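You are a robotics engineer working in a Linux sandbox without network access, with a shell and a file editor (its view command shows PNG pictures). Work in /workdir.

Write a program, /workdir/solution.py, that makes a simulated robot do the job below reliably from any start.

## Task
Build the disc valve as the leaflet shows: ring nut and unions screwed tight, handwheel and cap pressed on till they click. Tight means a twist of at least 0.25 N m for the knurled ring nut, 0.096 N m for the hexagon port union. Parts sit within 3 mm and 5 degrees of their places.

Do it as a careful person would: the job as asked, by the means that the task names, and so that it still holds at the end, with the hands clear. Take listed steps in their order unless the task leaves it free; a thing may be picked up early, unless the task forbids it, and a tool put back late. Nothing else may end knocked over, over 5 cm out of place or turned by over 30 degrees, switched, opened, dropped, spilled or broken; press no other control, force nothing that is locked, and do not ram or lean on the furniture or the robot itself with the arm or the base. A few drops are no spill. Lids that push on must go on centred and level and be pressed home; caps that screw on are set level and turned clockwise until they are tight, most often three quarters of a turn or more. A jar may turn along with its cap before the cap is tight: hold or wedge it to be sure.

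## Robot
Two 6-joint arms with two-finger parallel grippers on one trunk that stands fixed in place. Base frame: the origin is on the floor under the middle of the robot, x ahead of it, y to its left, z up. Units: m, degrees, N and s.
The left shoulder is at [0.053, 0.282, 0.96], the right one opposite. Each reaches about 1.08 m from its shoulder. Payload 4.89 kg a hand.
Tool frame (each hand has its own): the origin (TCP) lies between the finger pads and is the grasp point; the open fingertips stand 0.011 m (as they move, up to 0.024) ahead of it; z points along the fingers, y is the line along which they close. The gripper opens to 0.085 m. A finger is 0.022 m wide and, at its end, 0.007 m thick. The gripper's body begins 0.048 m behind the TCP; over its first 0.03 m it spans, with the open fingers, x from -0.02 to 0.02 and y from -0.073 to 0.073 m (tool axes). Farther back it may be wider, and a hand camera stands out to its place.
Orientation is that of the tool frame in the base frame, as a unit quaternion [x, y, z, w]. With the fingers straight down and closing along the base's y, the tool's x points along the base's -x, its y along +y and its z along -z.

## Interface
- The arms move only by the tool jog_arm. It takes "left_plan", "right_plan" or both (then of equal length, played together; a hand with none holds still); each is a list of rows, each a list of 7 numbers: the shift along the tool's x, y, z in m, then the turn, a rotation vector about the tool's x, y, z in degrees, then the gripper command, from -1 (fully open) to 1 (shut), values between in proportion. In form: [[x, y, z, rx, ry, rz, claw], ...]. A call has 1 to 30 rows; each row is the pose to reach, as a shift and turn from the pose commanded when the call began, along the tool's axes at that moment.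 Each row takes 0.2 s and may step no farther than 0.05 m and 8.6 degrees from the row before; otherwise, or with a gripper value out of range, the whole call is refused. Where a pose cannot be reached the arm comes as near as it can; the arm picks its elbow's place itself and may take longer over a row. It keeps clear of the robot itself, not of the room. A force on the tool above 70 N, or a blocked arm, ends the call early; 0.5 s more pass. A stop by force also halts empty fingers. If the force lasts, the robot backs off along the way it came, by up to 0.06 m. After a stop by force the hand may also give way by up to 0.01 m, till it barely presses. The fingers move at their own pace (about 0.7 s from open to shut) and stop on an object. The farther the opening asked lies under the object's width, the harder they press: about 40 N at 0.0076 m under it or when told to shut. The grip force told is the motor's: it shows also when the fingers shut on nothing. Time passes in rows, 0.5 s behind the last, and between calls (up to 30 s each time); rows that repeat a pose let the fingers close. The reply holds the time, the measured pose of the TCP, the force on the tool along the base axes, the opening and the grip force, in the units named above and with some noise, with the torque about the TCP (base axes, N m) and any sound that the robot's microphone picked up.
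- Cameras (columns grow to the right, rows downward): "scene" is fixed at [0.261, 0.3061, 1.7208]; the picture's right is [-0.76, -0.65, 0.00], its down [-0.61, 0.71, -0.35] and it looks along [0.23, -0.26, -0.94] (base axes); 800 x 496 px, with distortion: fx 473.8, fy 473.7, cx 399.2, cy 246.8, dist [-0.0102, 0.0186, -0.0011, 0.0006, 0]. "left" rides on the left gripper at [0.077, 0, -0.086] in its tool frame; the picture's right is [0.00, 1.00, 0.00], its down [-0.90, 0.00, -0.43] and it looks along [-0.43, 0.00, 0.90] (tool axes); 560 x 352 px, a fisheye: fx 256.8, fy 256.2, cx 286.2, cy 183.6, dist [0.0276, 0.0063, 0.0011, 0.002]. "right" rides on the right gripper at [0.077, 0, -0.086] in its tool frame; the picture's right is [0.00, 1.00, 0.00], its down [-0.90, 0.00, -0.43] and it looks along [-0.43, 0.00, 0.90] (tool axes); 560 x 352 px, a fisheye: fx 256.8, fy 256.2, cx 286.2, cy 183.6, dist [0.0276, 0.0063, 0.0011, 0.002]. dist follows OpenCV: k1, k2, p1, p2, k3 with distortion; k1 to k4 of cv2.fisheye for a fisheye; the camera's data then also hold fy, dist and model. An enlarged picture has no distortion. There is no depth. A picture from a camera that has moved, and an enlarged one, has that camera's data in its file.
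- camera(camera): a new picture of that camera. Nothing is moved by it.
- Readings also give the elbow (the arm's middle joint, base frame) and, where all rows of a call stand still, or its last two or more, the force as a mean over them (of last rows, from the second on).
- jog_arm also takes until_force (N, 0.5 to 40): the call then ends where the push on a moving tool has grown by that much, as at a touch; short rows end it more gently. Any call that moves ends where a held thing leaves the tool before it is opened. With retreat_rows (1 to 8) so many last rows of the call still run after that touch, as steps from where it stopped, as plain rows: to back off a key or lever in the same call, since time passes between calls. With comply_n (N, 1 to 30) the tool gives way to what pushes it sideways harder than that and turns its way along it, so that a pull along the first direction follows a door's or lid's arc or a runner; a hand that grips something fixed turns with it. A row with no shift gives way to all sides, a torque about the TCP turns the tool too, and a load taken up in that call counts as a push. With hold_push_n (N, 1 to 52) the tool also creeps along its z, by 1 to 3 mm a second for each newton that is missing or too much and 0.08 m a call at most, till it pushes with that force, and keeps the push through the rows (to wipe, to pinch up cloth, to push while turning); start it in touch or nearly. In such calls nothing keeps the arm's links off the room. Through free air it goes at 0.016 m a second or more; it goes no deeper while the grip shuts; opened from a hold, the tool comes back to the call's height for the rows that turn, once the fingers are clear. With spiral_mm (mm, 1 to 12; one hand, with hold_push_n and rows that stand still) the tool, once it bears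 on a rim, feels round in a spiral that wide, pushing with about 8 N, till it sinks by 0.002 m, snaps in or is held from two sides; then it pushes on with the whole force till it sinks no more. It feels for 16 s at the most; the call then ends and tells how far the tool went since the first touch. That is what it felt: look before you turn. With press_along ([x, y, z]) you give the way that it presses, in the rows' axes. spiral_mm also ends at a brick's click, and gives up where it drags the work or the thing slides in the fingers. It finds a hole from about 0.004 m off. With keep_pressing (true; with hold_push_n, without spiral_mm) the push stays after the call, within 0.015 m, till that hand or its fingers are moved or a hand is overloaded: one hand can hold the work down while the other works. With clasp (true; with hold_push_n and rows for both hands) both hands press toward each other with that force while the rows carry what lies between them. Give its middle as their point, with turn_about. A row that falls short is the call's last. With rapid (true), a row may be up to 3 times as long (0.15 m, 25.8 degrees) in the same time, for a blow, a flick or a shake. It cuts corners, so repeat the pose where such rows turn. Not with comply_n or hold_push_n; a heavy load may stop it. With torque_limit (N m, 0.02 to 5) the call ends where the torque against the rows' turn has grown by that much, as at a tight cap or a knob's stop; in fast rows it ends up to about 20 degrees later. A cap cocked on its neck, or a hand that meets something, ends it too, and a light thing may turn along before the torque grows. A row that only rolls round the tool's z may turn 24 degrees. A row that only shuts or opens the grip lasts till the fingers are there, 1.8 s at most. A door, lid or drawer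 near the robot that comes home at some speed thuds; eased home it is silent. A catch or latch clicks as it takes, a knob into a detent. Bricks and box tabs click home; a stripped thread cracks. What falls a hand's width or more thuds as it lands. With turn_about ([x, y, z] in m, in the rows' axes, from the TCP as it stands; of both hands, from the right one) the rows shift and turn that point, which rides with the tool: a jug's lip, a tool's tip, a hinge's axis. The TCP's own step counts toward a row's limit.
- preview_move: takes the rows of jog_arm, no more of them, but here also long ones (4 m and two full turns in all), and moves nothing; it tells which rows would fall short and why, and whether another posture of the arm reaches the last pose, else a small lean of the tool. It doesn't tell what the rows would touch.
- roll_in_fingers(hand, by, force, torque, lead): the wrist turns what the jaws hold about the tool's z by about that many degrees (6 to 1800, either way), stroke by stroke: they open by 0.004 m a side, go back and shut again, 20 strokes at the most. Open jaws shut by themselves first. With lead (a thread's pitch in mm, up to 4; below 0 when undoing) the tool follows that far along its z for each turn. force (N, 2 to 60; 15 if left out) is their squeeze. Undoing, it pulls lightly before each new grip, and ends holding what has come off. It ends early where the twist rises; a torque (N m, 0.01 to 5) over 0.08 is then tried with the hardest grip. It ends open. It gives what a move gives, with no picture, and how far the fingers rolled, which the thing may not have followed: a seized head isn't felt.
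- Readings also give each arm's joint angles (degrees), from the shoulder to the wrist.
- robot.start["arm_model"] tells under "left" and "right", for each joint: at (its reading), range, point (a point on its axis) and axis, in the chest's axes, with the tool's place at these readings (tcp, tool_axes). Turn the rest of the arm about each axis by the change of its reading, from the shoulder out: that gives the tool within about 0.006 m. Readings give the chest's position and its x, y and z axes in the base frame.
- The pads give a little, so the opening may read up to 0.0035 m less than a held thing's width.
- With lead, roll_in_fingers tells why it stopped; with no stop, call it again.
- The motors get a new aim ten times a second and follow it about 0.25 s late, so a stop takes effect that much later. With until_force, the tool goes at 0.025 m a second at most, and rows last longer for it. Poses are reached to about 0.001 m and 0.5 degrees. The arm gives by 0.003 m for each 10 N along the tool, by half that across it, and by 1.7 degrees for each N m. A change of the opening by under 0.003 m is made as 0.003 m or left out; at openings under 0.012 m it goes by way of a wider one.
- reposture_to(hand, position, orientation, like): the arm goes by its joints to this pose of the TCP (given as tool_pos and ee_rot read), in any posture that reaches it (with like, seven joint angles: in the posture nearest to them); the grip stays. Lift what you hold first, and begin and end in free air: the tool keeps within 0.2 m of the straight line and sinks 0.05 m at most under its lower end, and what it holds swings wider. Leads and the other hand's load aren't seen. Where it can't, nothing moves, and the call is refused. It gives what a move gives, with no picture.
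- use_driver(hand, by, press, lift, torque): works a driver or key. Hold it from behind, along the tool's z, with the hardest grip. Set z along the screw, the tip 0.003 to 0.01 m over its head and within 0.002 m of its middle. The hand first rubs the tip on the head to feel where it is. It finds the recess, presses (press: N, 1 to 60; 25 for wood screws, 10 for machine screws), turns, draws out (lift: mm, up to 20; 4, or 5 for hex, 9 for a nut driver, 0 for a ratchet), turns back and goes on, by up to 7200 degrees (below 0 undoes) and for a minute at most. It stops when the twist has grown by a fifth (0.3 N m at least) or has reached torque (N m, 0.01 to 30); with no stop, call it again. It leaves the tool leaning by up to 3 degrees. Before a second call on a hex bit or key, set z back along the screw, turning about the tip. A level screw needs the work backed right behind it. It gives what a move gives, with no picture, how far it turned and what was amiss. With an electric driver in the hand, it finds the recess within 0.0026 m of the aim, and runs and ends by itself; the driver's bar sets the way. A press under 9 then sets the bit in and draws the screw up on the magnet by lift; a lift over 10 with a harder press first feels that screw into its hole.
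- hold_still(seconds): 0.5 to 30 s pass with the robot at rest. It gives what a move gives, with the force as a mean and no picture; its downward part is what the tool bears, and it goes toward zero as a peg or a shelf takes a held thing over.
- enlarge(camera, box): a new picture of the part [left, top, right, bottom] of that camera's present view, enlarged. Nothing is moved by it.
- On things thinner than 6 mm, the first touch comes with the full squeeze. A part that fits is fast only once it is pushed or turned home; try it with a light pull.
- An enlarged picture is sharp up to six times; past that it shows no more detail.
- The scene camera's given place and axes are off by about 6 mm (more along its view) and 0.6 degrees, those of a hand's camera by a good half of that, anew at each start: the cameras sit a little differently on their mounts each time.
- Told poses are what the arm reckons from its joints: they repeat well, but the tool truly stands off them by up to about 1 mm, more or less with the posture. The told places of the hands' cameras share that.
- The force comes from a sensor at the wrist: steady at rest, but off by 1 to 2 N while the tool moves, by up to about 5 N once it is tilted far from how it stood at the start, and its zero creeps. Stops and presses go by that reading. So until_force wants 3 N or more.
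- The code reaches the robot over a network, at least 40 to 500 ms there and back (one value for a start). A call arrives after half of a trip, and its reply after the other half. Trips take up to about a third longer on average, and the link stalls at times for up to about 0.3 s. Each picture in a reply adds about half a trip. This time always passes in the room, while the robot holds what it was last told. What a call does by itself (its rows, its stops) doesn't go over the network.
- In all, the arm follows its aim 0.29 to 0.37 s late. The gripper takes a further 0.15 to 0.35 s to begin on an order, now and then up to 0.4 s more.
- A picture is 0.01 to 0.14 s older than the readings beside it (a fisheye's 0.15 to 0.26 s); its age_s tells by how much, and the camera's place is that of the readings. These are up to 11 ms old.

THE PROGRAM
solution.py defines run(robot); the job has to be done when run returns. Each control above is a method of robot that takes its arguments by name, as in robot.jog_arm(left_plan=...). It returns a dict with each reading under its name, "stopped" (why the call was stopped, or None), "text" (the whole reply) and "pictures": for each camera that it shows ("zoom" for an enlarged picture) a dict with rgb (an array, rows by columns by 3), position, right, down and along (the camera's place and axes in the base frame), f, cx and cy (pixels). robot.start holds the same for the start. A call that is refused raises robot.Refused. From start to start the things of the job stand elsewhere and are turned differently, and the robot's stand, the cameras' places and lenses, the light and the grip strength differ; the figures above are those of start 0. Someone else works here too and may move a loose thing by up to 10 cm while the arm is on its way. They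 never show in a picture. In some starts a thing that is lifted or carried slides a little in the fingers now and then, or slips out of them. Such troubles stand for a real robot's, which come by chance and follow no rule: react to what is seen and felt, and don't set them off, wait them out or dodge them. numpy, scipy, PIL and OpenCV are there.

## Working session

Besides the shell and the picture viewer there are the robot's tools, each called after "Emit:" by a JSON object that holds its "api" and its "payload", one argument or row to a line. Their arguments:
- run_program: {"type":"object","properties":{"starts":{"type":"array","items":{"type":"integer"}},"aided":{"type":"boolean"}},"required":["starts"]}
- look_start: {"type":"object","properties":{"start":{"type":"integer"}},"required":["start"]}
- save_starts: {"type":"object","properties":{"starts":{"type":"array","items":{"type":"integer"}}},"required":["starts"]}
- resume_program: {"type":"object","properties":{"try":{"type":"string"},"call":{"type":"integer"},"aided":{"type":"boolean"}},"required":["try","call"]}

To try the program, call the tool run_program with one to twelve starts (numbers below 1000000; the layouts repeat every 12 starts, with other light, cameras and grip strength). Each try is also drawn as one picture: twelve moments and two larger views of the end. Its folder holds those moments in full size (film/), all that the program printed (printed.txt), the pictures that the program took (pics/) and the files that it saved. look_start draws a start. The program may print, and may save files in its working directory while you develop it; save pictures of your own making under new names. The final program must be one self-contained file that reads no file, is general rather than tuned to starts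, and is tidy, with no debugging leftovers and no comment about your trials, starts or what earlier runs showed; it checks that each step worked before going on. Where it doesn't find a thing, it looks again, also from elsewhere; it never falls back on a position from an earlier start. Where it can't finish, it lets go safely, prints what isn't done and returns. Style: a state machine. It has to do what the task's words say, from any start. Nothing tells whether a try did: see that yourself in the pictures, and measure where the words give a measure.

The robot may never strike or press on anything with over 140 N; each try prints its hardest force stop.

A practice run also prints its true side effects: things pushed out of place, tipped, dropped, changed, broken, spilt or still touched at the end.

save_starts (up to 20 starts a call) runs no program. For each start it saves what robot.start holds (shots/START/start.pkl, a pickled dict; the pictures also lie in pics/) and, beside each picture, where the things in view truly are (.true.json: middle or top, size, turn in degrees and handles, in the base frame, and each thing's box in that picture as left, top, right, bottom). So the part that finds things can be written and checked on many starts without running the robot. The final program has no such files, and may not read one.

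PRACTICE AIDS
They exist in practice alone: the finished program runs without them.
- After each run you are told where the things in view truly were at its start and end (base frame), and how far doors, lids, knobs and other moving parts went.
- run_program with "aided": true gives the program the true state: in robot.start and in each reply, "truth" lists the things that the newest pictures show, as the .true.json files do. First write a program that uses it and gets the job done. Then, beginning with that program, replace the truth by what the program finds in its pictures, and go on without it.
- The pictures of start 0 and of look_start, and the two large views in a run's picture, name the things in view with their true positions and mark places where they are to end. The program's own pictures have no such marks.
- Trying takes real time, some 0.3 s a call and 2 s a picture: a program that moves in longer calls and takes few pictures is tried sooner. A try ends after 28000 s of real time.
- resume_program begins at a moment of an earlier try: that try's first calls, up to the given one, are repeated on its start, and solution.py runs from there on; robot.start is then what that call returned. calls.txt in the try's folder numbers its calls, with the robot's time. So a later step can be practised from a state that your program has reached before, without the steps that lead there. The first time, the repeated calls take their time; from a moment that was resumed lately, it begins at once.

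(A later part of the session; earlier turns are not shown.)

```bash
cd /workdir; cat src/h_plan.py
```

```text
# ---------------------------------------------------------------- planning grasps and moves

@dataclasses.dataclass
class Grasp:
    """A tool pose at which the fingers shut on that width, and how the hand gets there."""

    tool: Pose
    width: float
    opening: float = 0.0
    hover: Pose = None


def fan(step):
    """Angles round the circle, the smallest first."""
    return sorted(np.arange(-180, 180, step), key=abs)


class Planner:
    """Finds poses and routes that the arm reaches and that keep clear of all known things."""

    HOVER = 36 * MM
    STEEPEST = 57

    def __init__(self, hand, bench, other, tools):
        """Plans for one hand, while the other hand may be at any of these tool poses."""
        self.hand, self.bench = hand, bench
        self.caution = 0.0  # room that the arm's links keep on top of the usual
        self.tried = []  # tool poses of grasps that are not to be made again
        _, _, links, radii = other.linkage.solve(tools)
        x, _, z = other.linkage.points[0]
        self.robot = [(Slab(230, 1100, (z - 0.15) / MM), Pose(None, [x, 0, 0]))]
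        radii[:Linkage.UPPER_ARM] += 22 * MM
        self.robot += [(Balls(centres, radii), Pose()) for centres in links]
        self.robot += [(gripper(other.opening), tool) for tool in tools]

    def reaches(self, tools, solids, in_passing=False):
        """Which of the poses the arm gets to with its links in free air; in passing it needs less to spare."""
        _, margin, centres, radii = self.hand.linkage.solve(tools)
        moving = slice(Linkage.UPPER_ARM, None)
        room = self.bench.room(centres[:, moving], solids + self.robot + self.bench.walls, 0.13) - radii[moving]
        degrees, distance = (1, 6 * MM) if in_passing else (5, 12 * MM + self.caution)
        return (margin > degrees) & (room.min(1) > distance)

    def room(self, tool, opening, solids):
        """The least room that the gripper has at this pose."""
        model = gripper(opening)
        return (self.bench.room(tool @ model.skin, solids + self.robot + self.bench.walls) - model.margins).min()

    def is_free(self, tools, solids, margin, in_passing=False):
        """Whether the hand as it is, with its load, has that much room at all these poses."""
        hand = self.hand
        return self.reaches(tools, solids, in_passing).all() and all(
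            self.room(tool, hand.opening, solids) > margin
            and (not hand.load or self.bench.room((tool @ hand.held) @ hand.load.skin, solids).min() > margin)
            for tool in tools)

    def route(self, goal):
        """Rows to the goal: straight if that is free, else up, across and down, as low as may be; or None."""
        hand, start, solids = self.hand, self.hand.pose, self.bench.solids()
        step = 22 * MM if hand.load else 35 * MM
        lowest = self.bench.top + (90 * MM if norm((goal.p - start.p)[:2]) > 40 * MM else 0)
        highest = max(start.p[2], goal.p[2], lowest)
        legs = [(start, goal)] if min(start.p[2], goal.p[2]) > lowest else []
        legs += [(start.at_height(highest + rise), goal.at_height(highest + rise))
                 for rise in (0, 0.015, 0.03, 0.05, 0.08, 0.12, 0.18, 0.26)]
        for first, last in legs:
            samples = hand.way_to(last, 12 * MM, first)
            if samples and self.is_free([first] + samples, solids, 10 * MM, in_passing=True):
                up = start.line_to(first, 15 * MM, 8) + [first] if start.gap(first)[0] > MM else []
                down = [last] + last.line_to(goal, 15 * MM, 8) if last.gap(goal)[0] > MM else []
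                return up + hand.way_to(last, step, first) + down + [goal] * 2
        return None

    def viewpoint(self, point, lean, distance, yaw, *but):
        """A free pose with a clear sight of the point, as like the one asked for as may be."""
        hand, solids = self.hand, self.bench.solids()
        marks = point + np.array([15 * MM * UP + 12 * MM * level(90 * k) for k in range(4)])
        for farther, share, change in itertools.product((0, 0.04, 0.1), (1, 0.5), fan(30)):
            tool = hand.viewpoint(point, yaw + change, share * lean, distance + farther)
            if (self.is_free([tool], solids, 14 * MM)
                    and in_sight(marks, (tool @ hand.mount).p, self.bench.solids(*but)).all()):
                return tool
        raise Trouble("there is no place to look from")

    def lookout(self, point, yaw, aside):
        """A free pose from which to overlook the bench round the point."""
        for change in fan(30):
            tool = self.hand.lookout(point, yaw + change, aside)
            if self.is_free([tool], self.bench.solids(), 14 * MM):
                return tool
        raise Trouble("there is no place to overlook the bench from")

    def sweep(self, point, opening):
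        """The yaw from which the upright tool can roll farthest clockwise at this point, and how far."""
        bench, first = self.bench, self.hand.yaw_for_wrist(point, -150)
        others = bench.solids(bench.body, *bench.fitted)
        tools = [Pose(tool_axes(first - degrees), point) for degrees in range(0, 301, 10)]
        runs, count = ndimage.label(self.reaches(tools, others)
                                    & [self.room(tool, opening, others) > 0 for tool in tools])
        require(count, "there is no room to turn the hand")
        longest = np.flatnonzero(runs == np.bincount(runs)[1:].argmax() + 1)
        return first - 10.0 * longest[0], 10.0 * (longest[-1] - longest[0])

    def uprights(self, point, yaws, opening, *but):
        """The upright tool at this point, at those of the yaws that leave room to roll on a little."""
        solids, found = self.bench.solids(*but), []
        for yaw in yaws:
            tools = [Pose(tool_axes(yaw - degrees), point) for degrees in (0, 20, 40, 60)]
            wrist = self.hand.linkage.solve(tools)[0][:, 5]
            if (self.reaches(tools, solids).all() and np.ptp(wrist) < 90
                    and min(self.room(tool, opening, solids) for tool in tools[:2]) > 0):
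                found.append(tools[0])
        require(found, "there is no room for the fingers")
        return found

    def steadying(self):
        """Rows that bring the shut fingertips, leaning outwards, to 8 mm over an end of the body; or None."""
        body, solids = self.bench.body.pose, self.bench.solids()
        for lean, change, end, side, facing in itertools.product((45, 55, 35), (0, 25, -25, 50, -50), *[(1, -1)] * 3):
            R = tool_axes(heading(facing * end * body.R[:, 0]) + change, -facing * lean)
            tip = np.array([-facing * 11 * MM, 0, tip_reach(0)])
            hover = Pose(R, body @ (np.array([52 * end, 14 * side, 32]) * MM) - R @ tip)
            entry = hover.shifted(0.03 * UP - 0.07 * hover.z)
            last = entry.line_to(hover, 10 * MM, 8)
            if self.is_free([hover.shifted(-4 * MM * UP)], solids, 2 * MM) and self.is_free(last, solids, 4 * MM):
                way = self.route(entry)
                if way and self.is_free(way, solids, 8 * MM, in_passing=True):
                    return way + last + [hover] * 2
        return None

    def approach(self, grasp, thing, pose):
        """Completes the grasp with an opening and a hover pose, or gives None if it cannot be made."""
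        others, itself, tool = self.bench.solids(thing), [(thing.shape, pose)], grasp.tool
        shut = gripper(grasp.width + 1 * MM)
        if (any(np.less(tool.gap(tried), (3 * MM, 7)).all() for tried in self.tried)
                or self.room(tool, grasp.width, others) < 0.6 * MM
                or thing.shape.distance((pose.inv @ tool) @ shut.skin).min() < -0.5 * MM):
            return None
        for play, back in itertools.product((14, 10, 7, 5), (UP, -tool.z)):
            opening = grasp.width + play * MM
            way = [tool.shifted(share * self.HOVER * back) for share in (0, 0.15, 0.35, 0.6, 1)]
            if (all(self.room(at, opening, others + itself) > 0.8 * MM for at in way)
                    and self.reaches(way + [tool.shifted(0.08 * UP)], others).all()):
                return Grasp(tool, grasp.width, opening, way[-1])
        return None

    def grasp_from_above(self, thing, pose):
        """The roomiest grasp along the thing's axis: the one by which it is fitted."""
        if angle(pose.z, UP) > 50:
            return None
        width, tips = (size * MM for size in thing.kind.hold)
        first = heading(pose.R[:, 0]) + 15
        yaws = sorted(first + np.arange(0, 360, 30 if thing.kind is HANDWHEEL else 15),
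                      key=lambda yaw: abs(wrap(yaw - self.hand.yaw)))
        found = []
        for yaw in yaws:
            tool = Pose(turn_onto(UP, pose.z) @ tool_axes(yaw), pose @ ((tips + tip_reach(width)) * UP))
            if grasp := self.approach(Grasp(tool, width), thing, pose):
                spare = self.room(tool, grasp.opening + 4 * MM, self.bench.solids(thing))
                found.append((min(spare, 2 * MM) + grasp.opening - width, grasp))
                if found[-1][0] > 15.5 * MM:
                    break
        return max(found, key=lambda pair: pair[0], default=(0, None))[1]

    def pinches(self, thing, pose):
        """Grasps across the thing or from end to end, each with how well the pads bear on it (mm)."""
        spread, frames = np.linspace(-1, 1, 5)[:, None], []
        standing = abs(pose.z[2]) > 0.94
        for yaw in np.arange(0, 360, 22.5) if standing else heading(pose.z) + np.array([0, 180]):
            for lean in (-55, -45, -35, -20, 0, 20, 35, 45, 55) if standing else range(-55, 56, 5):
                R = tool_axes(yaw, lean)
                R = turn_onto(R[:, 1], R[:, 1] - pose.z * (pose.z @ R[:, 1])) @ R
                frames += [(R, width, (low + high) / 2, spread * (high - low) / 2 * pose.z @ R)
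                           for width, low, high in thing.kind.bands]
        for along in (pose.z, -pose.z) if abs(pose.z[2]) < 0.5 else ():
            R, height = tool_axes(heading(along) - 90), thing.shape.height / MM
            frames.append((turn_onto(R[:, 1], along) @ R, height, height / 2, spread * [5, 0, 0]))
        for R, width, height, line in frames:
            for aside, depth in itertools.product(np.arange(-12, 13, 1.5), (1, 2, 3, 4, 5.5, 7, 10)):
                inset = np.minimum(depth - line[:, 2], 11 - np.abs(aside + line[:, 0]))
                place = np.array([aside * MM, 0, tip_reach(width * MM) - depth * MM])
                yield (np.clip(inset, 0, 6).mean(),
                       Grasp(Pose(R, pose @ (height * MM * UP) - R @ place), width * MM))

    def turnings(self, thing, pose, tilts):
        """Grasps that can bring the thing to one of the tilts on level ground, the surest first.

        With each comes the thing's orientation there.
        """
        found, known = [], {}
        foot = (pose @ thing.shape.skin)[:, 2].min()
        for bearing, grasp in self.pinches(thing, pose):
            R, key = grasp.tool.R, (grasp.tool.R.tobytes(), grasp.width)
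            if key not in known:
                known[key] = self.droop(R, grasp.width), []
                for tilt, sign in itertools.product(tilts, (1, -1)):
                    swing = turn_onto(pose.z, turn(R[:, 1] * [1, 1, 0], sign * tilt) @ UP)
                    if angle(swing @ R[:, 2], -UP) < self.STEEPEST and (tilt or sign > 0):
                        droop = max(self.droop(swing @ R, grasp.width + play) for play in (0, 12 * MM))
                        low = (thing.shape.skin @ (swing @ pose.R)[2]).min() + droop
                        known[key][1].append((tilt, swing, low))
            droop, swings = known[key]
            for tilt, swing, low in swings:
                spare = min(grasp.tool.p[2] - droop - max(self.bench.top, foot - 16 * MM),
                            swing[2] @ (grasp.tool.p - pose.p) - low)
                if bearing > 1.0 and spare > 0.9 * MM:
                    steep = max(angle(R[:, 2], -UP), angle(swing @ R[:, 2], -UP))
                    merit = bearing + min(spare / MM, 2) / 2 - 0.03 * steep - 0.08 * abs(tilt - tilts[0])
                    found.append((merit, grasp, swing @ pose.R))
        return [entry[1:] for entry in sorted(found, key=lambda entry: -entry[0])]

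    @staticmethod
    def droop(R, opening):
        """How far the gripper reaches below its TCP."""
        return (gripper(opening).margins - gripper(opening).skin @ R[2]).max()

    def clutches(self, thing, pose):
        """Grasps on whatever the fingers can get at of the thing, those with the squarest bearing first."""
        cell, middle, others = 1.5 * MM, pose @ thing.shape.middle, self.bench.solids(thing)
        points, half, found = pose @ thing.shape.surface - middle, math.ceil(thing.shape.size / cell) + 5, []
        corners = np.array([[x, y, z] for x in (-11, 0, 11) for y, z in ((2.5, 0), (10, 0), (17, -6.5), (17, -25))])

        def under_pads(heights, inset):
            """The greatest of the heights that a pad covers, for each place of its tip, sparing so many cells."""
            widened = ndimage.maximum_filter1d(heights, 15 - 2 * inset, axis=-2)
            return np.maximum.accumulate(np.roll(widened, inset, -1), -1)

        for yaw, lean, cant in itertools.product(range(0, 360, 15), (0, 22, -22, 45, -45), (0, 20, -20, 40, -40)):
            R = tool_axes(yaw, lean) @ turn([1, 0, 0], cant)
            x, y, z = (points @ R).T
            sides = np.full((2, 2 * half + 1, 2 * half + 1), -1.0)
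            for side, heights in zip(sides, (y, -y)):
                np.maximum.at(side, tuple(np.round([x / cell, z / cell]).astype(int) + half), heights)
            front, back = under_pads(sides, 0)
            opposed = ndimage.maximum_filter(sides, (1, 3, 3)).sum(0)
            misfits = np.array([front + back - under_pads(opposed, inset) for inset in (3, 4, 5)])
            columns, rows = np.nonzero((front + back > 1.5 * MM) & (misfits[0] < 4 * MM))
            widths = (front + back)[columns, rows]
            tips = np.column_stack([(columns - half) * cell, (front - back)[columns, rows] / 2, (rows - half) * cell])
            finger = corners * MM + widths[:, None, None] * [0, 0.5, 0]
            fingers = (tips[:, None] + np.hstack([finger, finger * [1, -1, 1]])) @ R.T + middle
            room = self.bench.room(fingers, others, 3 * MM).min(1)
            merit = (room - np.clip(misfits[:, columns, rows], 0, 5 * MM).mean(0) - 0.05 * np.abs(tips[:, 0])
                     - 0.03 * MM * (abs(lean) + 2 * abs(cant)))
            for k in [k for k in np.argsort(-merit) if room[k] > 0.8 * MM][:2]:
                tool = Pose(R, middle + R @ (tips[k] - tip_reach(widths[k]) * UP))
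                found.append((merit[k], Grasp(tool, widths[k])))
        grasps = (self.approach(grasp, thing, pose) for _, grasp in sorted(found, key=lambda pair: -pair[0]))
        return filter(None, grasps)

    def open_spots(self, thing, near):
        """Level places with room round them, the best for a thing that is now near that point first."""
        bench, size = self.bench, thing.shape.size
        line = np.arange(-0.26, 0.26, 8 * MM)
        grid = np.stack(np.meshgrid(line, line, [0]), -1).reshape(-1, 3) + [*bench.body.pose.p[:2], bench.top]
        grounds = [(grid[[bench.inland(point) > 15 * MM for point in grid]], None)]
        for board in (t for t in bench.loose if t.pose and t.kind in BOARDS):
            points = grid + board.shape.height * UP
            sunk = board.pose.inv @ (points - 8 * MM * UP)
            ring = [0 * UP] + [0.6 * size * level(45 * k) for k in range(8)]
            grounds.append((points[np.all([board.shape.distance(sunk + out) < -4 * MM for out in ring], 0)], board))
        rated, doubtful = [], [(kind.shape, pose) for kind, pose in bench.decoys]
        for points, board in grounds:
            room = bench.room(points + 8 * MM * UP, bench.solids(thing, board) + doubtful, 0.06, floor=False)
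            merit = np.minimum(room, size + 30 * MM) - 0.12 * np.linalg.norm(points - near, axis=1)
            rated += zip(merit[room > size + 6 * MM], points[room > size + 6 * MM])
        spots = []
        for _, point in sorted(rated, key=lambda pair: -pair[0]):
            if len(spots) < 14 and all(norm(point - other) > 30 * MM for other in spots):
                spots.append(point)
        return spots

    def settings(self, thing, R, held, width, spots):
        """Poses on the spots, turned from R about the vertical, at which the hand can leave the thing."""
        others, shape = self.bench.solids(thing), thing.shape
        for spot in spots:
            x, y, _ = R @ shape.middle
            first = Pose(R, spot - [x, y, (shape.skin @ R[2]).min()])
            poses = [first.turned(turn(UP, change), spot) for change in fan(20)]
            tools = [pose @ held.inv for pose in poses]
            able = self.reaches(tools, others) & self.reaches([tool.shifted(0.08 * UP) for tool in tools], others)
            for pose, tool in itertools.compress(zip(poses, tools), able):
                if (self.room(tool, width + 12 * MM, others) > 0.5 * MM
                        and self.room(tool.shifted(3 * MM * UP), width + 18 * MM, others) > 3 * MM):
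                    yield pose

    def able_turnings(self, thing, pose, tilts, most):
        """Those turnings whose grasps can be made, at most two for each width and orientation of the tool."""
        made = collections.Counter()
        for grasp, R in self.turnings(thing, pose, tilts):
            key = grasp.tool.R.tobytes(), grasp.width
            if made.total() < most and made[key] < 2:
                if grasp := self.approach(grasp, thing, pose):
                    made[key] += 1
                    yield grasp, R

    def righting(self, thing, pose, most=8):
        """A grasp, and the pose to set the thing down in so that it ends upright; or None."""
        tilts = [tilt for tilt in (0, 12, 24) if tilt <= thing.kind.steady]
        spots = self.open_spots(thing, pose.p)
        for grasp, R in self.able_turnings(thing, pose, tilts, most):
            settings = self.settings(thing, R, grasp.tool.inv @ pose, grasp.width, spots)
            for rest in itertools.islice(settings, 20):
                stood = Pose(None, [*rest.p[:2], (rest @ thing.shape.skin)[:, 2].min()])
                if self.grasp_from_above(thing, stood):
                    return grasp, rest
        return None

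    def fitting(self, kind, site, held, width, yaw):
        """The tool pose, near that yaw, that has the held thing upright at the site; or None."""
        solids = self.bench.solids()
        for change in fan(15):
            R = turn_onto(tool_axes(yaw + change) @ held.z, UP) @ tool_axes(yaw + change)
            tool = Pose(R, site - R @ held.p)
            way = [tool.shifted(height * MM * UP) for height in (kind.let_go, kind.entry + 12)]
            if self.reaches(way, solids).all() and self.room(way[0], width + 5 * MM, solids) > -1.5 * MM:
                return tool
        return None

    def headway(self, thing, pose, site, most):
        """A grasp that fits the thing or rights it, and where to set it down in that case; or None."""
        if grasp := self.grasp_from_above(thing, pose):
            return grasp, None
        if thing.kind.steady >= 0:
            return self.righting(thing, pose, most)
        for grasp, _ in self.able_turnings(thing, pose, [0], 3 * most):
            if self.fitting(thing.kind, site, grasp.tool.inv @ pose, grasp.width, self.hand.yaw):
                return grasp, None
        return None

    def plan(self, thing, site):
        """The next grasp on the thing, and where to set it down; None there means: fit it.

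        A thing that allows no headway is laid on its side where it does. Failing that it is moved into
        the open, about as it lies.
        """
        pose = thing.pose
        if plan := self.headway(thing, pose, site, 8):
            return plan
        spots, fallback = self.open_spots(thing, pose.p), None
        for grasp, R in self.able_turnings(thing, pose, [thing.kind.lying], 3):
            for spot in spots[:6]:
                settings = self.settings(thing, R, grasp.tool.inv @ pose, grasp.width, [spot])
                for rest in itertools.islice(settings, 0, None, 3):
                    fallback = fallback or (grasp, rest)
                    if self.headway(thing, rest, site, 2):
                        return grasp, rest
        if fallback:
            return fallback
        tilt = min((0, thing.kind.lying, 180), key=lambda tilt: abs(tilt - angle(pose.z, UP)))
        settled = turn_onto(pose.z, tipped(pose.z, tilt)) @ pose.R
        for grasp in itertools.islice(self.clutches(thing, pose), 12):
            for R in (settled, pose.R):
                for rest in self.settings(thing, R, grasp.tool.inv @ pose, grasp.width, spots[:8]):
                    return grasp, rest
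        self.tried.clear()
        raise Trouble(f"the {thing.kind.name} cannot be grasped where it lies")
```

```bash
cd /workdir; cat src/d_vision.py
```

```text
# ---------------------------------------------------------------- pictures and edge fitting

FINE = [1.2, 0.7, 0.4, 0.25]  # how far (mm) edges are sought in the rounds of a close fit


def in_sight(points, eye, solids):
    """Which points have none of the solids between them and the eye."""
    free = np.ones(len(points), bool)
    if not len(points):
        return free
    middle = points.mean(0)
    spread = np.linalg.norm(points - middle, axis=1).max()
    steps = np.geomspace(1.5 * MM, max(norm(eye - middle) - 0.04, 0.02), 28)
    sight = points[:, None] + unit(eye - points)[:, None] * steps[:, None]
    for shape, pose in solids:
        near = np.linalg.norm(sight.mean(0) - pose @ shape.middle, axis=1) < shape.size + spread
        if near.any():
            free[free] = shape.distance(pose.inv @ sight[free][:, near]).min(1) > -0.3 * MM
    return free


class View:
    """An undistorted picture with its camera's pose, and the things known to stand in it."""

    DIRECTIONS = 12

    def __init__(self, rgb, f, centre, camera, blockers=()):
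        self.rgb = np.asarray(rgb, np.float32)
        self.f, self.centre = f, np.asarray(centre, float)
        self.camera, self.blockers = camera, list(blockers)
        tone, light = cv2.GaussianBlur(self.rgb, (0, 0), 0.9), cv2.GaussianBlur(self.rgb, (0, 0), 6) + 24
        self.slopes = [cv2.Sobel(tone, cv2.CV_32F, *d, ksize=3, scale=1 / 8) / light for d in ((1, 0), (0, 1))]
        self.grain = float(np.median(np.linalg.norm(self.slopes[0][::3, ::3], axis=2)))
        self.shown = cv2.erode(np.uint8(self.rgb.max(2) > 0), np.ones((5, 5)), borderValue=0) > 0
        self.smaller = None
        self.black, self.masks = None, {}  # the tints of the kit boards here, and which pixels pass which test

    def coarse(self, point, pixel_size):
        """This view, halved as often as keeps its pixels at that point under the given size."""
        if 2 * self.pixel_size(point) > pixel_size or min(self.rgb.shape[:2]) < 60:
            return self
        if self.smaller is None:
            rows, columns = (n // 2 for n in self.rgb.shape[:2])
            rgb = self.rgb[:2 * rows, :2 * columns].reshape(rows, 2, columns, 2, 3).mean((1, 3))
            self.smaller = View(rgb, self.f / 2, (self.centre - 0.5) / 2, self.camera)
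        self.smaller.camera, self.smaller.blockers = self.camera, self.blockers
        return self.smaller.coarse(point, pixel_size)

    def project(self, points):
        local = self.camera.inv @ points
        return self.f * local[..., :2] / np.maximum(local[..., 2:], 1e-3) + self.centre

    def cells(self, pixels):
        """The rows and columns of these pixels, kept within the picture."""
        return tuple(np.clip(np.round(pixels[..., 1 - k]), 0, self.shown.shape[k] - 1).astype(np.int32)
                     for k in (0, 1))

    def shows(self, point):
        return self.shown[self.cells(self.project(point))] and in_sight(point[None], self.camera.p, self.blockers)[0]

    def pixel_size(self, point):
        return max((self.camera.inv @ point)[2], 0.03) / self.f

    def visible_edges(self, shape, pose, others, most=400):
        """The shape's edge points that this view shows, and their normals in the picture.

        Of points that fall together in the picture, only the nearest counts.
        """
        eye, size = pose.inv @ self.camera.p, self.pixel_size(pose.p)
        local, tangents = shape.edges(eye)
        pixels = self.project(pose @ local)
        along = self.project(pose @ (local + 1e-4 * tangents)) - pixels
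        order = np.argsort(np.linalg.norm(local - eye, axis=1))
        order = order[np.linalg.norm(along[order], axis=1) > 0.3e-4 / size]
        tiles = np.round(pixels[order] / max(1.5, 0.7 * MM / size)) @ [1, 1e4]
        kept = np.sort(order[np.unique(tiles, return_index=True)[1]])
        kept = kept[np.linspace(0, len(kept) - 1, min(most, len(kept))).astype(int)]
        steps = np.geomspace(0.5 * MM, 2 * shape.size, 26)
        sight = local[kept, None] + unit(eye - local[kept])[:, None] * steps[:, None]
        kept = kept[shape.distance(sight).min(1) > -0.1 * MM]
        if others is not None:
            kept = kept[self.shown[self.cells(pixels[kept])]]
            kept = kept[in_sight(pose @ local[kept], self.camera.p, [*self.blockers, *others])]
        return pose @ local[kept], unit(along[kept, ::-1] * [1, -1])

    def strength(self, slope):
        return slope ** 2 / (slope ** 2 + (5 * self.grain + 0.006) ** 2)

    def edge_maps(self):
        """For each direction of the normal, how much more an edge shows than round about."""
        gx, gy = self.slopes
        xx, xy, yy = (gx * gx).sum(2), (gx * gy).sum(2), (gy * gy).sum(2)
        maps = []
        for k in range(self.DIRECTIONS):
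            nx, ny, _ = level(180 * k / self.DIRECTIONS).tolist()
            across = np.maximum(xx * nx * nx + 2 * xy * nx * ny + yy * ny * ny, 0)
            aside, across = xx + yy - across, np.sqrt(across)
            weight = self.strength(across) * np.exp(-aside / (0.35 * across + self.grain) ** 2)
            maps.append((weight - 0.6 * cv2.GaussianBlur(weight, (0, 0), 4)) * self.shown)
        return np.float32(maps)

    def votes(self, maps, shape, pose, shifts):
        """How well the shape's edges lie on the maps when it is shifted in y (rows) and x (columns).

        The view has to look straight down.
        """
        points, normals = self.visible_edges(shape, pose, None, 140)
        moves = (self.f / (self.camera.p[2] - points[:, 2]))[:, None, None] * shifts[:, None] * [1, -1]
        rows, columns = self.cells(self.project(points)[:, None] + moves)
        layers = np.round(np.arctan2(*normals.T[::-1]) / np.pi * self.DIRECTIONS).astype(np.int32) % self.DIRECTIONS
        rows = (layers[:, None] * maps.shape[1] + rows) * maps.shape[2]
        return sum(maps.take(rows[k:k + 20, :, None] + columns[k:k + 20, None, :]).sum(0)
                   for k in range(0, len(points) + 1, 20)) / (len(points) + 3)

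    def outline(self, shape, pose):
        return cv2.convexHull(np.round(self.project(pose @ shape.skin)).astype(np.int32))

    def cover(self, shape, pose):
        """The mask of the pixels within the shape's outline."""
        return cv2.fillConvexPoly(np.zeros(self.shown.shape, np.uint8), self.outline(shape, pose), 1) > 0

    def tints(self):
        """Lightness, warmth and greenness of each pixel."""
        tones = np.log(cv2.medianBlur(np.uint8(np.minimum(self.rgb / 2, 255)), 7) + np.float32(2))
        red, green, blue = np.moveaxis(tones, 2, 0)
        return np.dstack([(red + green + blue) / 3, red - blue, green - (red + blue) / 2])

    def tinted(self, test):
        """The mask of the pixels whose tints, compared with the kit boards', pass the test."""
        if test and self.black is not None and test not in self.masks:
            self.masks[test] = test(*np.moveaxis(self.tints - self.black, 2, 0)) & self.shown
        return self.masks.get(test, self.shown)

    def tracing(self, shape, pose, within):
        """The mask of the pixels within that distance of the shape's edges."""
        marks = np.ones(self.shown.shape, np.uint8)
        marks[self.cells(self.project(self.visible_edges(shape, pose, None, 2000)[0]))] = 0
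        return cv2.distanceTransform(marks, cv2.DIST_L2, 3) * self.pixel_size(pose.p) < within

    def match(self, points, normals, blur):
        """How far (pixels) each edge point should move along its normal, and how sure that is."""
        reach = math.ceil(2.5 * blur) + 1
        offsets = np.arange(-reach, reach + 1, dtype=np.float32)
        grid = (self.project(points)[:, None] + normals[:, None] * offsets[:, None]).astype(np.float32)
        gx, gy = (cv2.remap(s, grid, None, cv2.INTER_LINEAR) for s in self.slopes)
        nx, ny = normals.T[:, :, None, None]
        across = np.linalg.norm(gx * nx + gy * ny, axis=2)
        aside = np.linalg.norm(gy * nx - gx * ny, axis=2)[:, 1:-1]
        before, here, after = across[:, :-2], across[:, 1:-1], across[:, 2:]
        peak = (here > before) & (here >= after)
        offsets = offsets[1:-1] + peak * 0.5 * (before - after) / np.minimum(before - 2 * here + after, -1e-9)
        weight = peak * self.strength(here) * np.exp(-(aside / (0.35 * here + self.grain)) ** 2
                                                     - 0.5 * (offsets / blur) ** 2)
        return (weight ** 2 * offsets).sum(1) / ((weight ** 2).sum(1) + 1e-12), weight.max(1)


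def to_pixels(picture, rays):
    """Where a picture shows these directions of its camera's frame."""
    if picture.get("model") == "fisheye":
        off = np.arctan2(np.hypot(rays[..., 0], rays[..., 1]), rays[..., 2])
        bent = off * (1 + sum(k * off ** (2 * n + 2) for n, k in enumerate(picture["dist"])))
        flat = bent[..., None] * unit(rays[..., :2])
    else:
        flat = rays[..., :2] / np.maximum(rays[..., 2:], 1e-3)
    focal_lengths = np.float32([picture["f"], picture.get("fy", picture["f"])])
    return flat * focal_lengths + np.float32([picture["cx"], picture["cy"]])


def overhead(pictures, camera, target, reach, pixel_size):
    """Joins pictures from one camera pose into a view straight down on the square round the target."""
    down, count = Pose(np.diag([1.0, -1.0, -1.0]), camera.p), round(2 * reach / pixel_size)
    offset = down.inv @ target
    f, centre = offset[2] / pixel_size, count / 2 - offset[:2] / pixel_size
    grid = np.stack(np.meshgrid(np.arange(count), np.arange(count)), -1) - centre
    rays = np.dstack([grid, np.full((count, count), f)]).astype(np.float32) @ np.float32(down.R.T @ camera.R)
    rgb = np.zeros((count, count, 3), np.float32)
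    for picture in pictures:
        pixels = to_pixels(picture, rays).astype(np.float32)
        tile = cv2.remap(np.float32(picture["rgb"]) + 1, pixels, None, cv2.INTER_LINEAR)
        inset = np.minimum(pixels, np.float32(picture["rgb"].shape[1::-1]) - 1 - pixels).min(2)
        both = (inset > 0) & (rgb[..., 1] > 0)
        if both.sum() > 1000:
            tile *= np.median(rgb[both][::7] / tile[both][::7], axis=0)
        share = np.where(both, np.minimum(inset / 25, 1), inset > 0)[..., None]
        rgb += share * (tile - rgb)
    return View(rgb, f, centre, down)


def stances(shape, tilts, heights):
    """Poses of the shape with its middle over the origin and its lowest point at one of the heights."""
    step = min(15.0, math.degrees(5 * MM / shape.size))
    poses = []
    for tilt in tilts:
        sine = math.sin(math.radians(tilt))
        yaws = np.linspace(0, 360, max(1, math.ceil(360 * sine / step - 0.01)), endpoint=False)
        spins = np.arange(0, shape.period, shape.yaw_step) if shape.period else [0]
        for yaw, spin in itertools.product(yaws, spins):
            R = turn(UP, yaw) @ turn([0, 1, 0], tilt) @ turn(UP, spin)
            x, y, _ = R @ shape.middle
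            poses += [Pose(R, [-x, -y, height - (shape.skin @ R[2]).min()]) for height in heights]
    return poses


def busy_spots(views, maps, size, ground, reach, count):
    """The places at which the views' maps hold edges of many directions within a ball of this size."""
    step = 2 * MM
    line = np.arange(-reach, reach, step)
    places = ground + np.stack(np.meshgrid(line, line, [14 * MM]), -1)[:, :, 0]
    total, witnesses = np.zeros(places.shape[:2]), np.zeros(places.shape[:2])
    for view, layers in zip(views, maps):
        layers = np.array([cv2.GaussianBlur(np.maximum(layer, 0), (0, 0), 0.5 * size / view.pixel_size(ground))
                           for layer in layers])
        cells = view.cells(view.project(places))
        layers = layers[:, cells[0], cells[1]]
        aligned = sum(np.exp(2j * np.pi * k / len(layers)) * layer for k, layer in enumerate(layers))
        total += (layers.sum(0) - np.abs(aligned)) * view.shown[cells]
        witnesses += view.shown[cells]
    total /= np.maximum(witnesses, 1)
    peaks = (total == ndimage.maximum_filter(total, round(2 * size / step))) & (total > 0.1 * total.max())
    return places[peaks][np.argsort(-total[peaks])[:count]] - 14 * MM * UP


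def scan(shape, poses, views, maps, spot, reach, step):
    """Each pose's best placing within reach of the spot, with its votes: the best first."""
    shifts = np.arange(-reach, reach + step / 2, step)
    found = []
    for pose in poses:
        votes = sum(view.votes(layers, shape, pose.shifted(spot), shifts) for view, layers in zip(views, maps))
        row, column = np.unravel_index(votes.argmax(), votes.shape)
        found.append((votes[row, column], pose.shifted(spot + [shifts[column], shifts[row], 0])))
    return sorted(found, key=lambda pair: -pair[0])


def distinct(found, count):
    """The first few poses of a scan that differ in their axes."""
    best = []
    for _, pose in found:
        if len(best) < count and all(angle(other.z, pose.z) > 25 for other in best):
            best.append(pose)
    return best


def refine(shape, pose, views, blurs, slack, others=()):
    """Fits the shape's edges to the views, from coarse to fine; gives the pose and a score (0 to 1).

    blurs (mm) tell how far edges are sought in each round. slack holds the spread that is expected
    round the prior pose: in mm along the three axes, then in degrees about them.
    """
    prior = pose
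    stiffness = np.diag(1 / (np.array(slack) * ([MM] * 3 + [math.radians(1)] * 3)) ** 2)
    for blur in blurs:
        sights = [view.coarse(pose @ shape.middle, blur * MM / 1.2) for view in views]
        sights = [(view, *view.visible_edges(shape, pose, others)) for view in sights]
        sights = [(view, pose.inv @ points, normals) for view, points, normals in sights if len(points) > 10]
        if not sights:
            return pose, 0.0
        for _ in range(3):
            middle = pose @ shape.middle
            drift = np.concatenate([middle - prior @ shape.middle,
                                    Rotation.from_matrix(pose.R @ prior.R.T).as_rotvec()])
            matrix, vector, weights = stiffness.copy(), -stiffness @ drift, []
            for view, local, normals in sights:
                points, size = pose @ local, view.pixel_size(middle)
                width = max(1.2, blur * MM / size)
                pull, weight = view.match(points, normals, width)
                seen = view.camera.inv @ points
                slope = np.column_stack([normals, -np.sum(normals * seen[:, :2], 1) / seen[:, 2]])
                slope = (view.f * slope / seen[:, 2:]) @ view.camera.R.T
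                rows = np.hstack([slope, np.cross(points - middle, slope)])
                trust = weight * 40 / len(points) / max(0.5 * width, 0.1 * MM / size) ** 2
                matrix += rows.T @ (rows * trust[:, None])
                vector += rows.T @ (pull * trust)
                weights.append(weight)
            step = np.linalg.solve(matrix, vector)
            pose = pose.turned(Rotation.from_rotvec(step[3:]).as_matrix(), middle).shifted(step[:3])
    weights = np.concatenate(weights)
    thirds = np.clip(np.concatenate([local[:, 2] for _, local, _ in sights]) * 3 // shape.height, 0, 2)
    means = [(weights[thirds == k].sum() + 8 * weights.mean()) / ((thirds == k).sum() + 8) for k in range(3)]
    return pose, float(0.7 * weights.mean() + 0.3 * min(means))


def best_fit(shape, guesses, views, blurs, slack, others=()):
    """The best that comes of refining each of the guesses."""
    return max((refine(shape, guess, views, blurs, slack, others) for guess in guesses), key=lambda fit: fit[1])


def blue_spots(view, height):
    """Where a view straight down shows blue patches at that height, those of the valve body's size first."""
    tones = np.log(cv2.GaussianBlur(view.rgb, (0, 0), 1) + 8)
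    red, green, blue = np.moveaxis(tones - np.median(tones[view.shown], axis=0), 2, 0)
    scale, rated = (view.camera.p[2] - height) / view.f, []
    for least in (0.5, 0.8, 1.1):
        mask = np.uint8((blue - red > least) & (blue - green > 0.4 * least))
        for outline in cv2.findContours(mask, cv2.RETR_EXTERNAL, cv2.CHAIN_APPROX_SIMPLE)[0]:
            middle, sides, _ = cv2.minAreaRect(outline)
            misfit = np.abs(np.log((np.sort(sides) + 1) * scale / [0.055, 0.135])).sum()
            rated.append((misfit, view.camera @ (scale * np.array([*(middle - view.centre), view.f]))))
    spots = []
    for misfit, spot in sorted(rated, key=lambda pair: pair[0]):
        if misfit < 1.2 and all(norm(spot - other) > 40 * MM for other in spots):
            spots.append(spot)
    return spots[:4]


def solve_mount(mount, sightings, marks):
    """The camera's pose on the hand, from (tool pose, pose in the camera) pairs of one thing."""
    thing = sightings[0][0] @ mount @ sightings[0][1]

    def misses(x):
        there = thing.nudged(x[6:]) @ marks
        gaps = [((tool @ mount.nudged(x[:6]) @ seen) @ marks - there).ravel() for tool, seen in sightings]
        return np.concatenate(gaps + [0.05 * x[:3], 0.03 * x[3:6]]) / MM

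    answer = optimize.least_squares(misses, np.zeros(12), loss="soft_l1", f_scale=0.3, x_scale=MM)
    return mount.nudged(answer.x[:6]), thing.nudged(answer.x[6:]), float(np.sqrt(np.mean(answer.fun ** 2)))


def solve_camera(camera, points, rays):
    """The camera's pose, near the given one, from which the points lie on these rays of its frame."""
    def misses(x):
        local = camera.nudged(x).inv @ points
        return np.concatenate([np.cross(local, rays).ravel(), 0.4 * x[:3], 0.06 * x[3:]]) / MM

    return camera.nudged(optimize.least_squares(misses, np.zeros(6), loss="soft_l1", f_scale=0.5, x_scale=MM).x)
```

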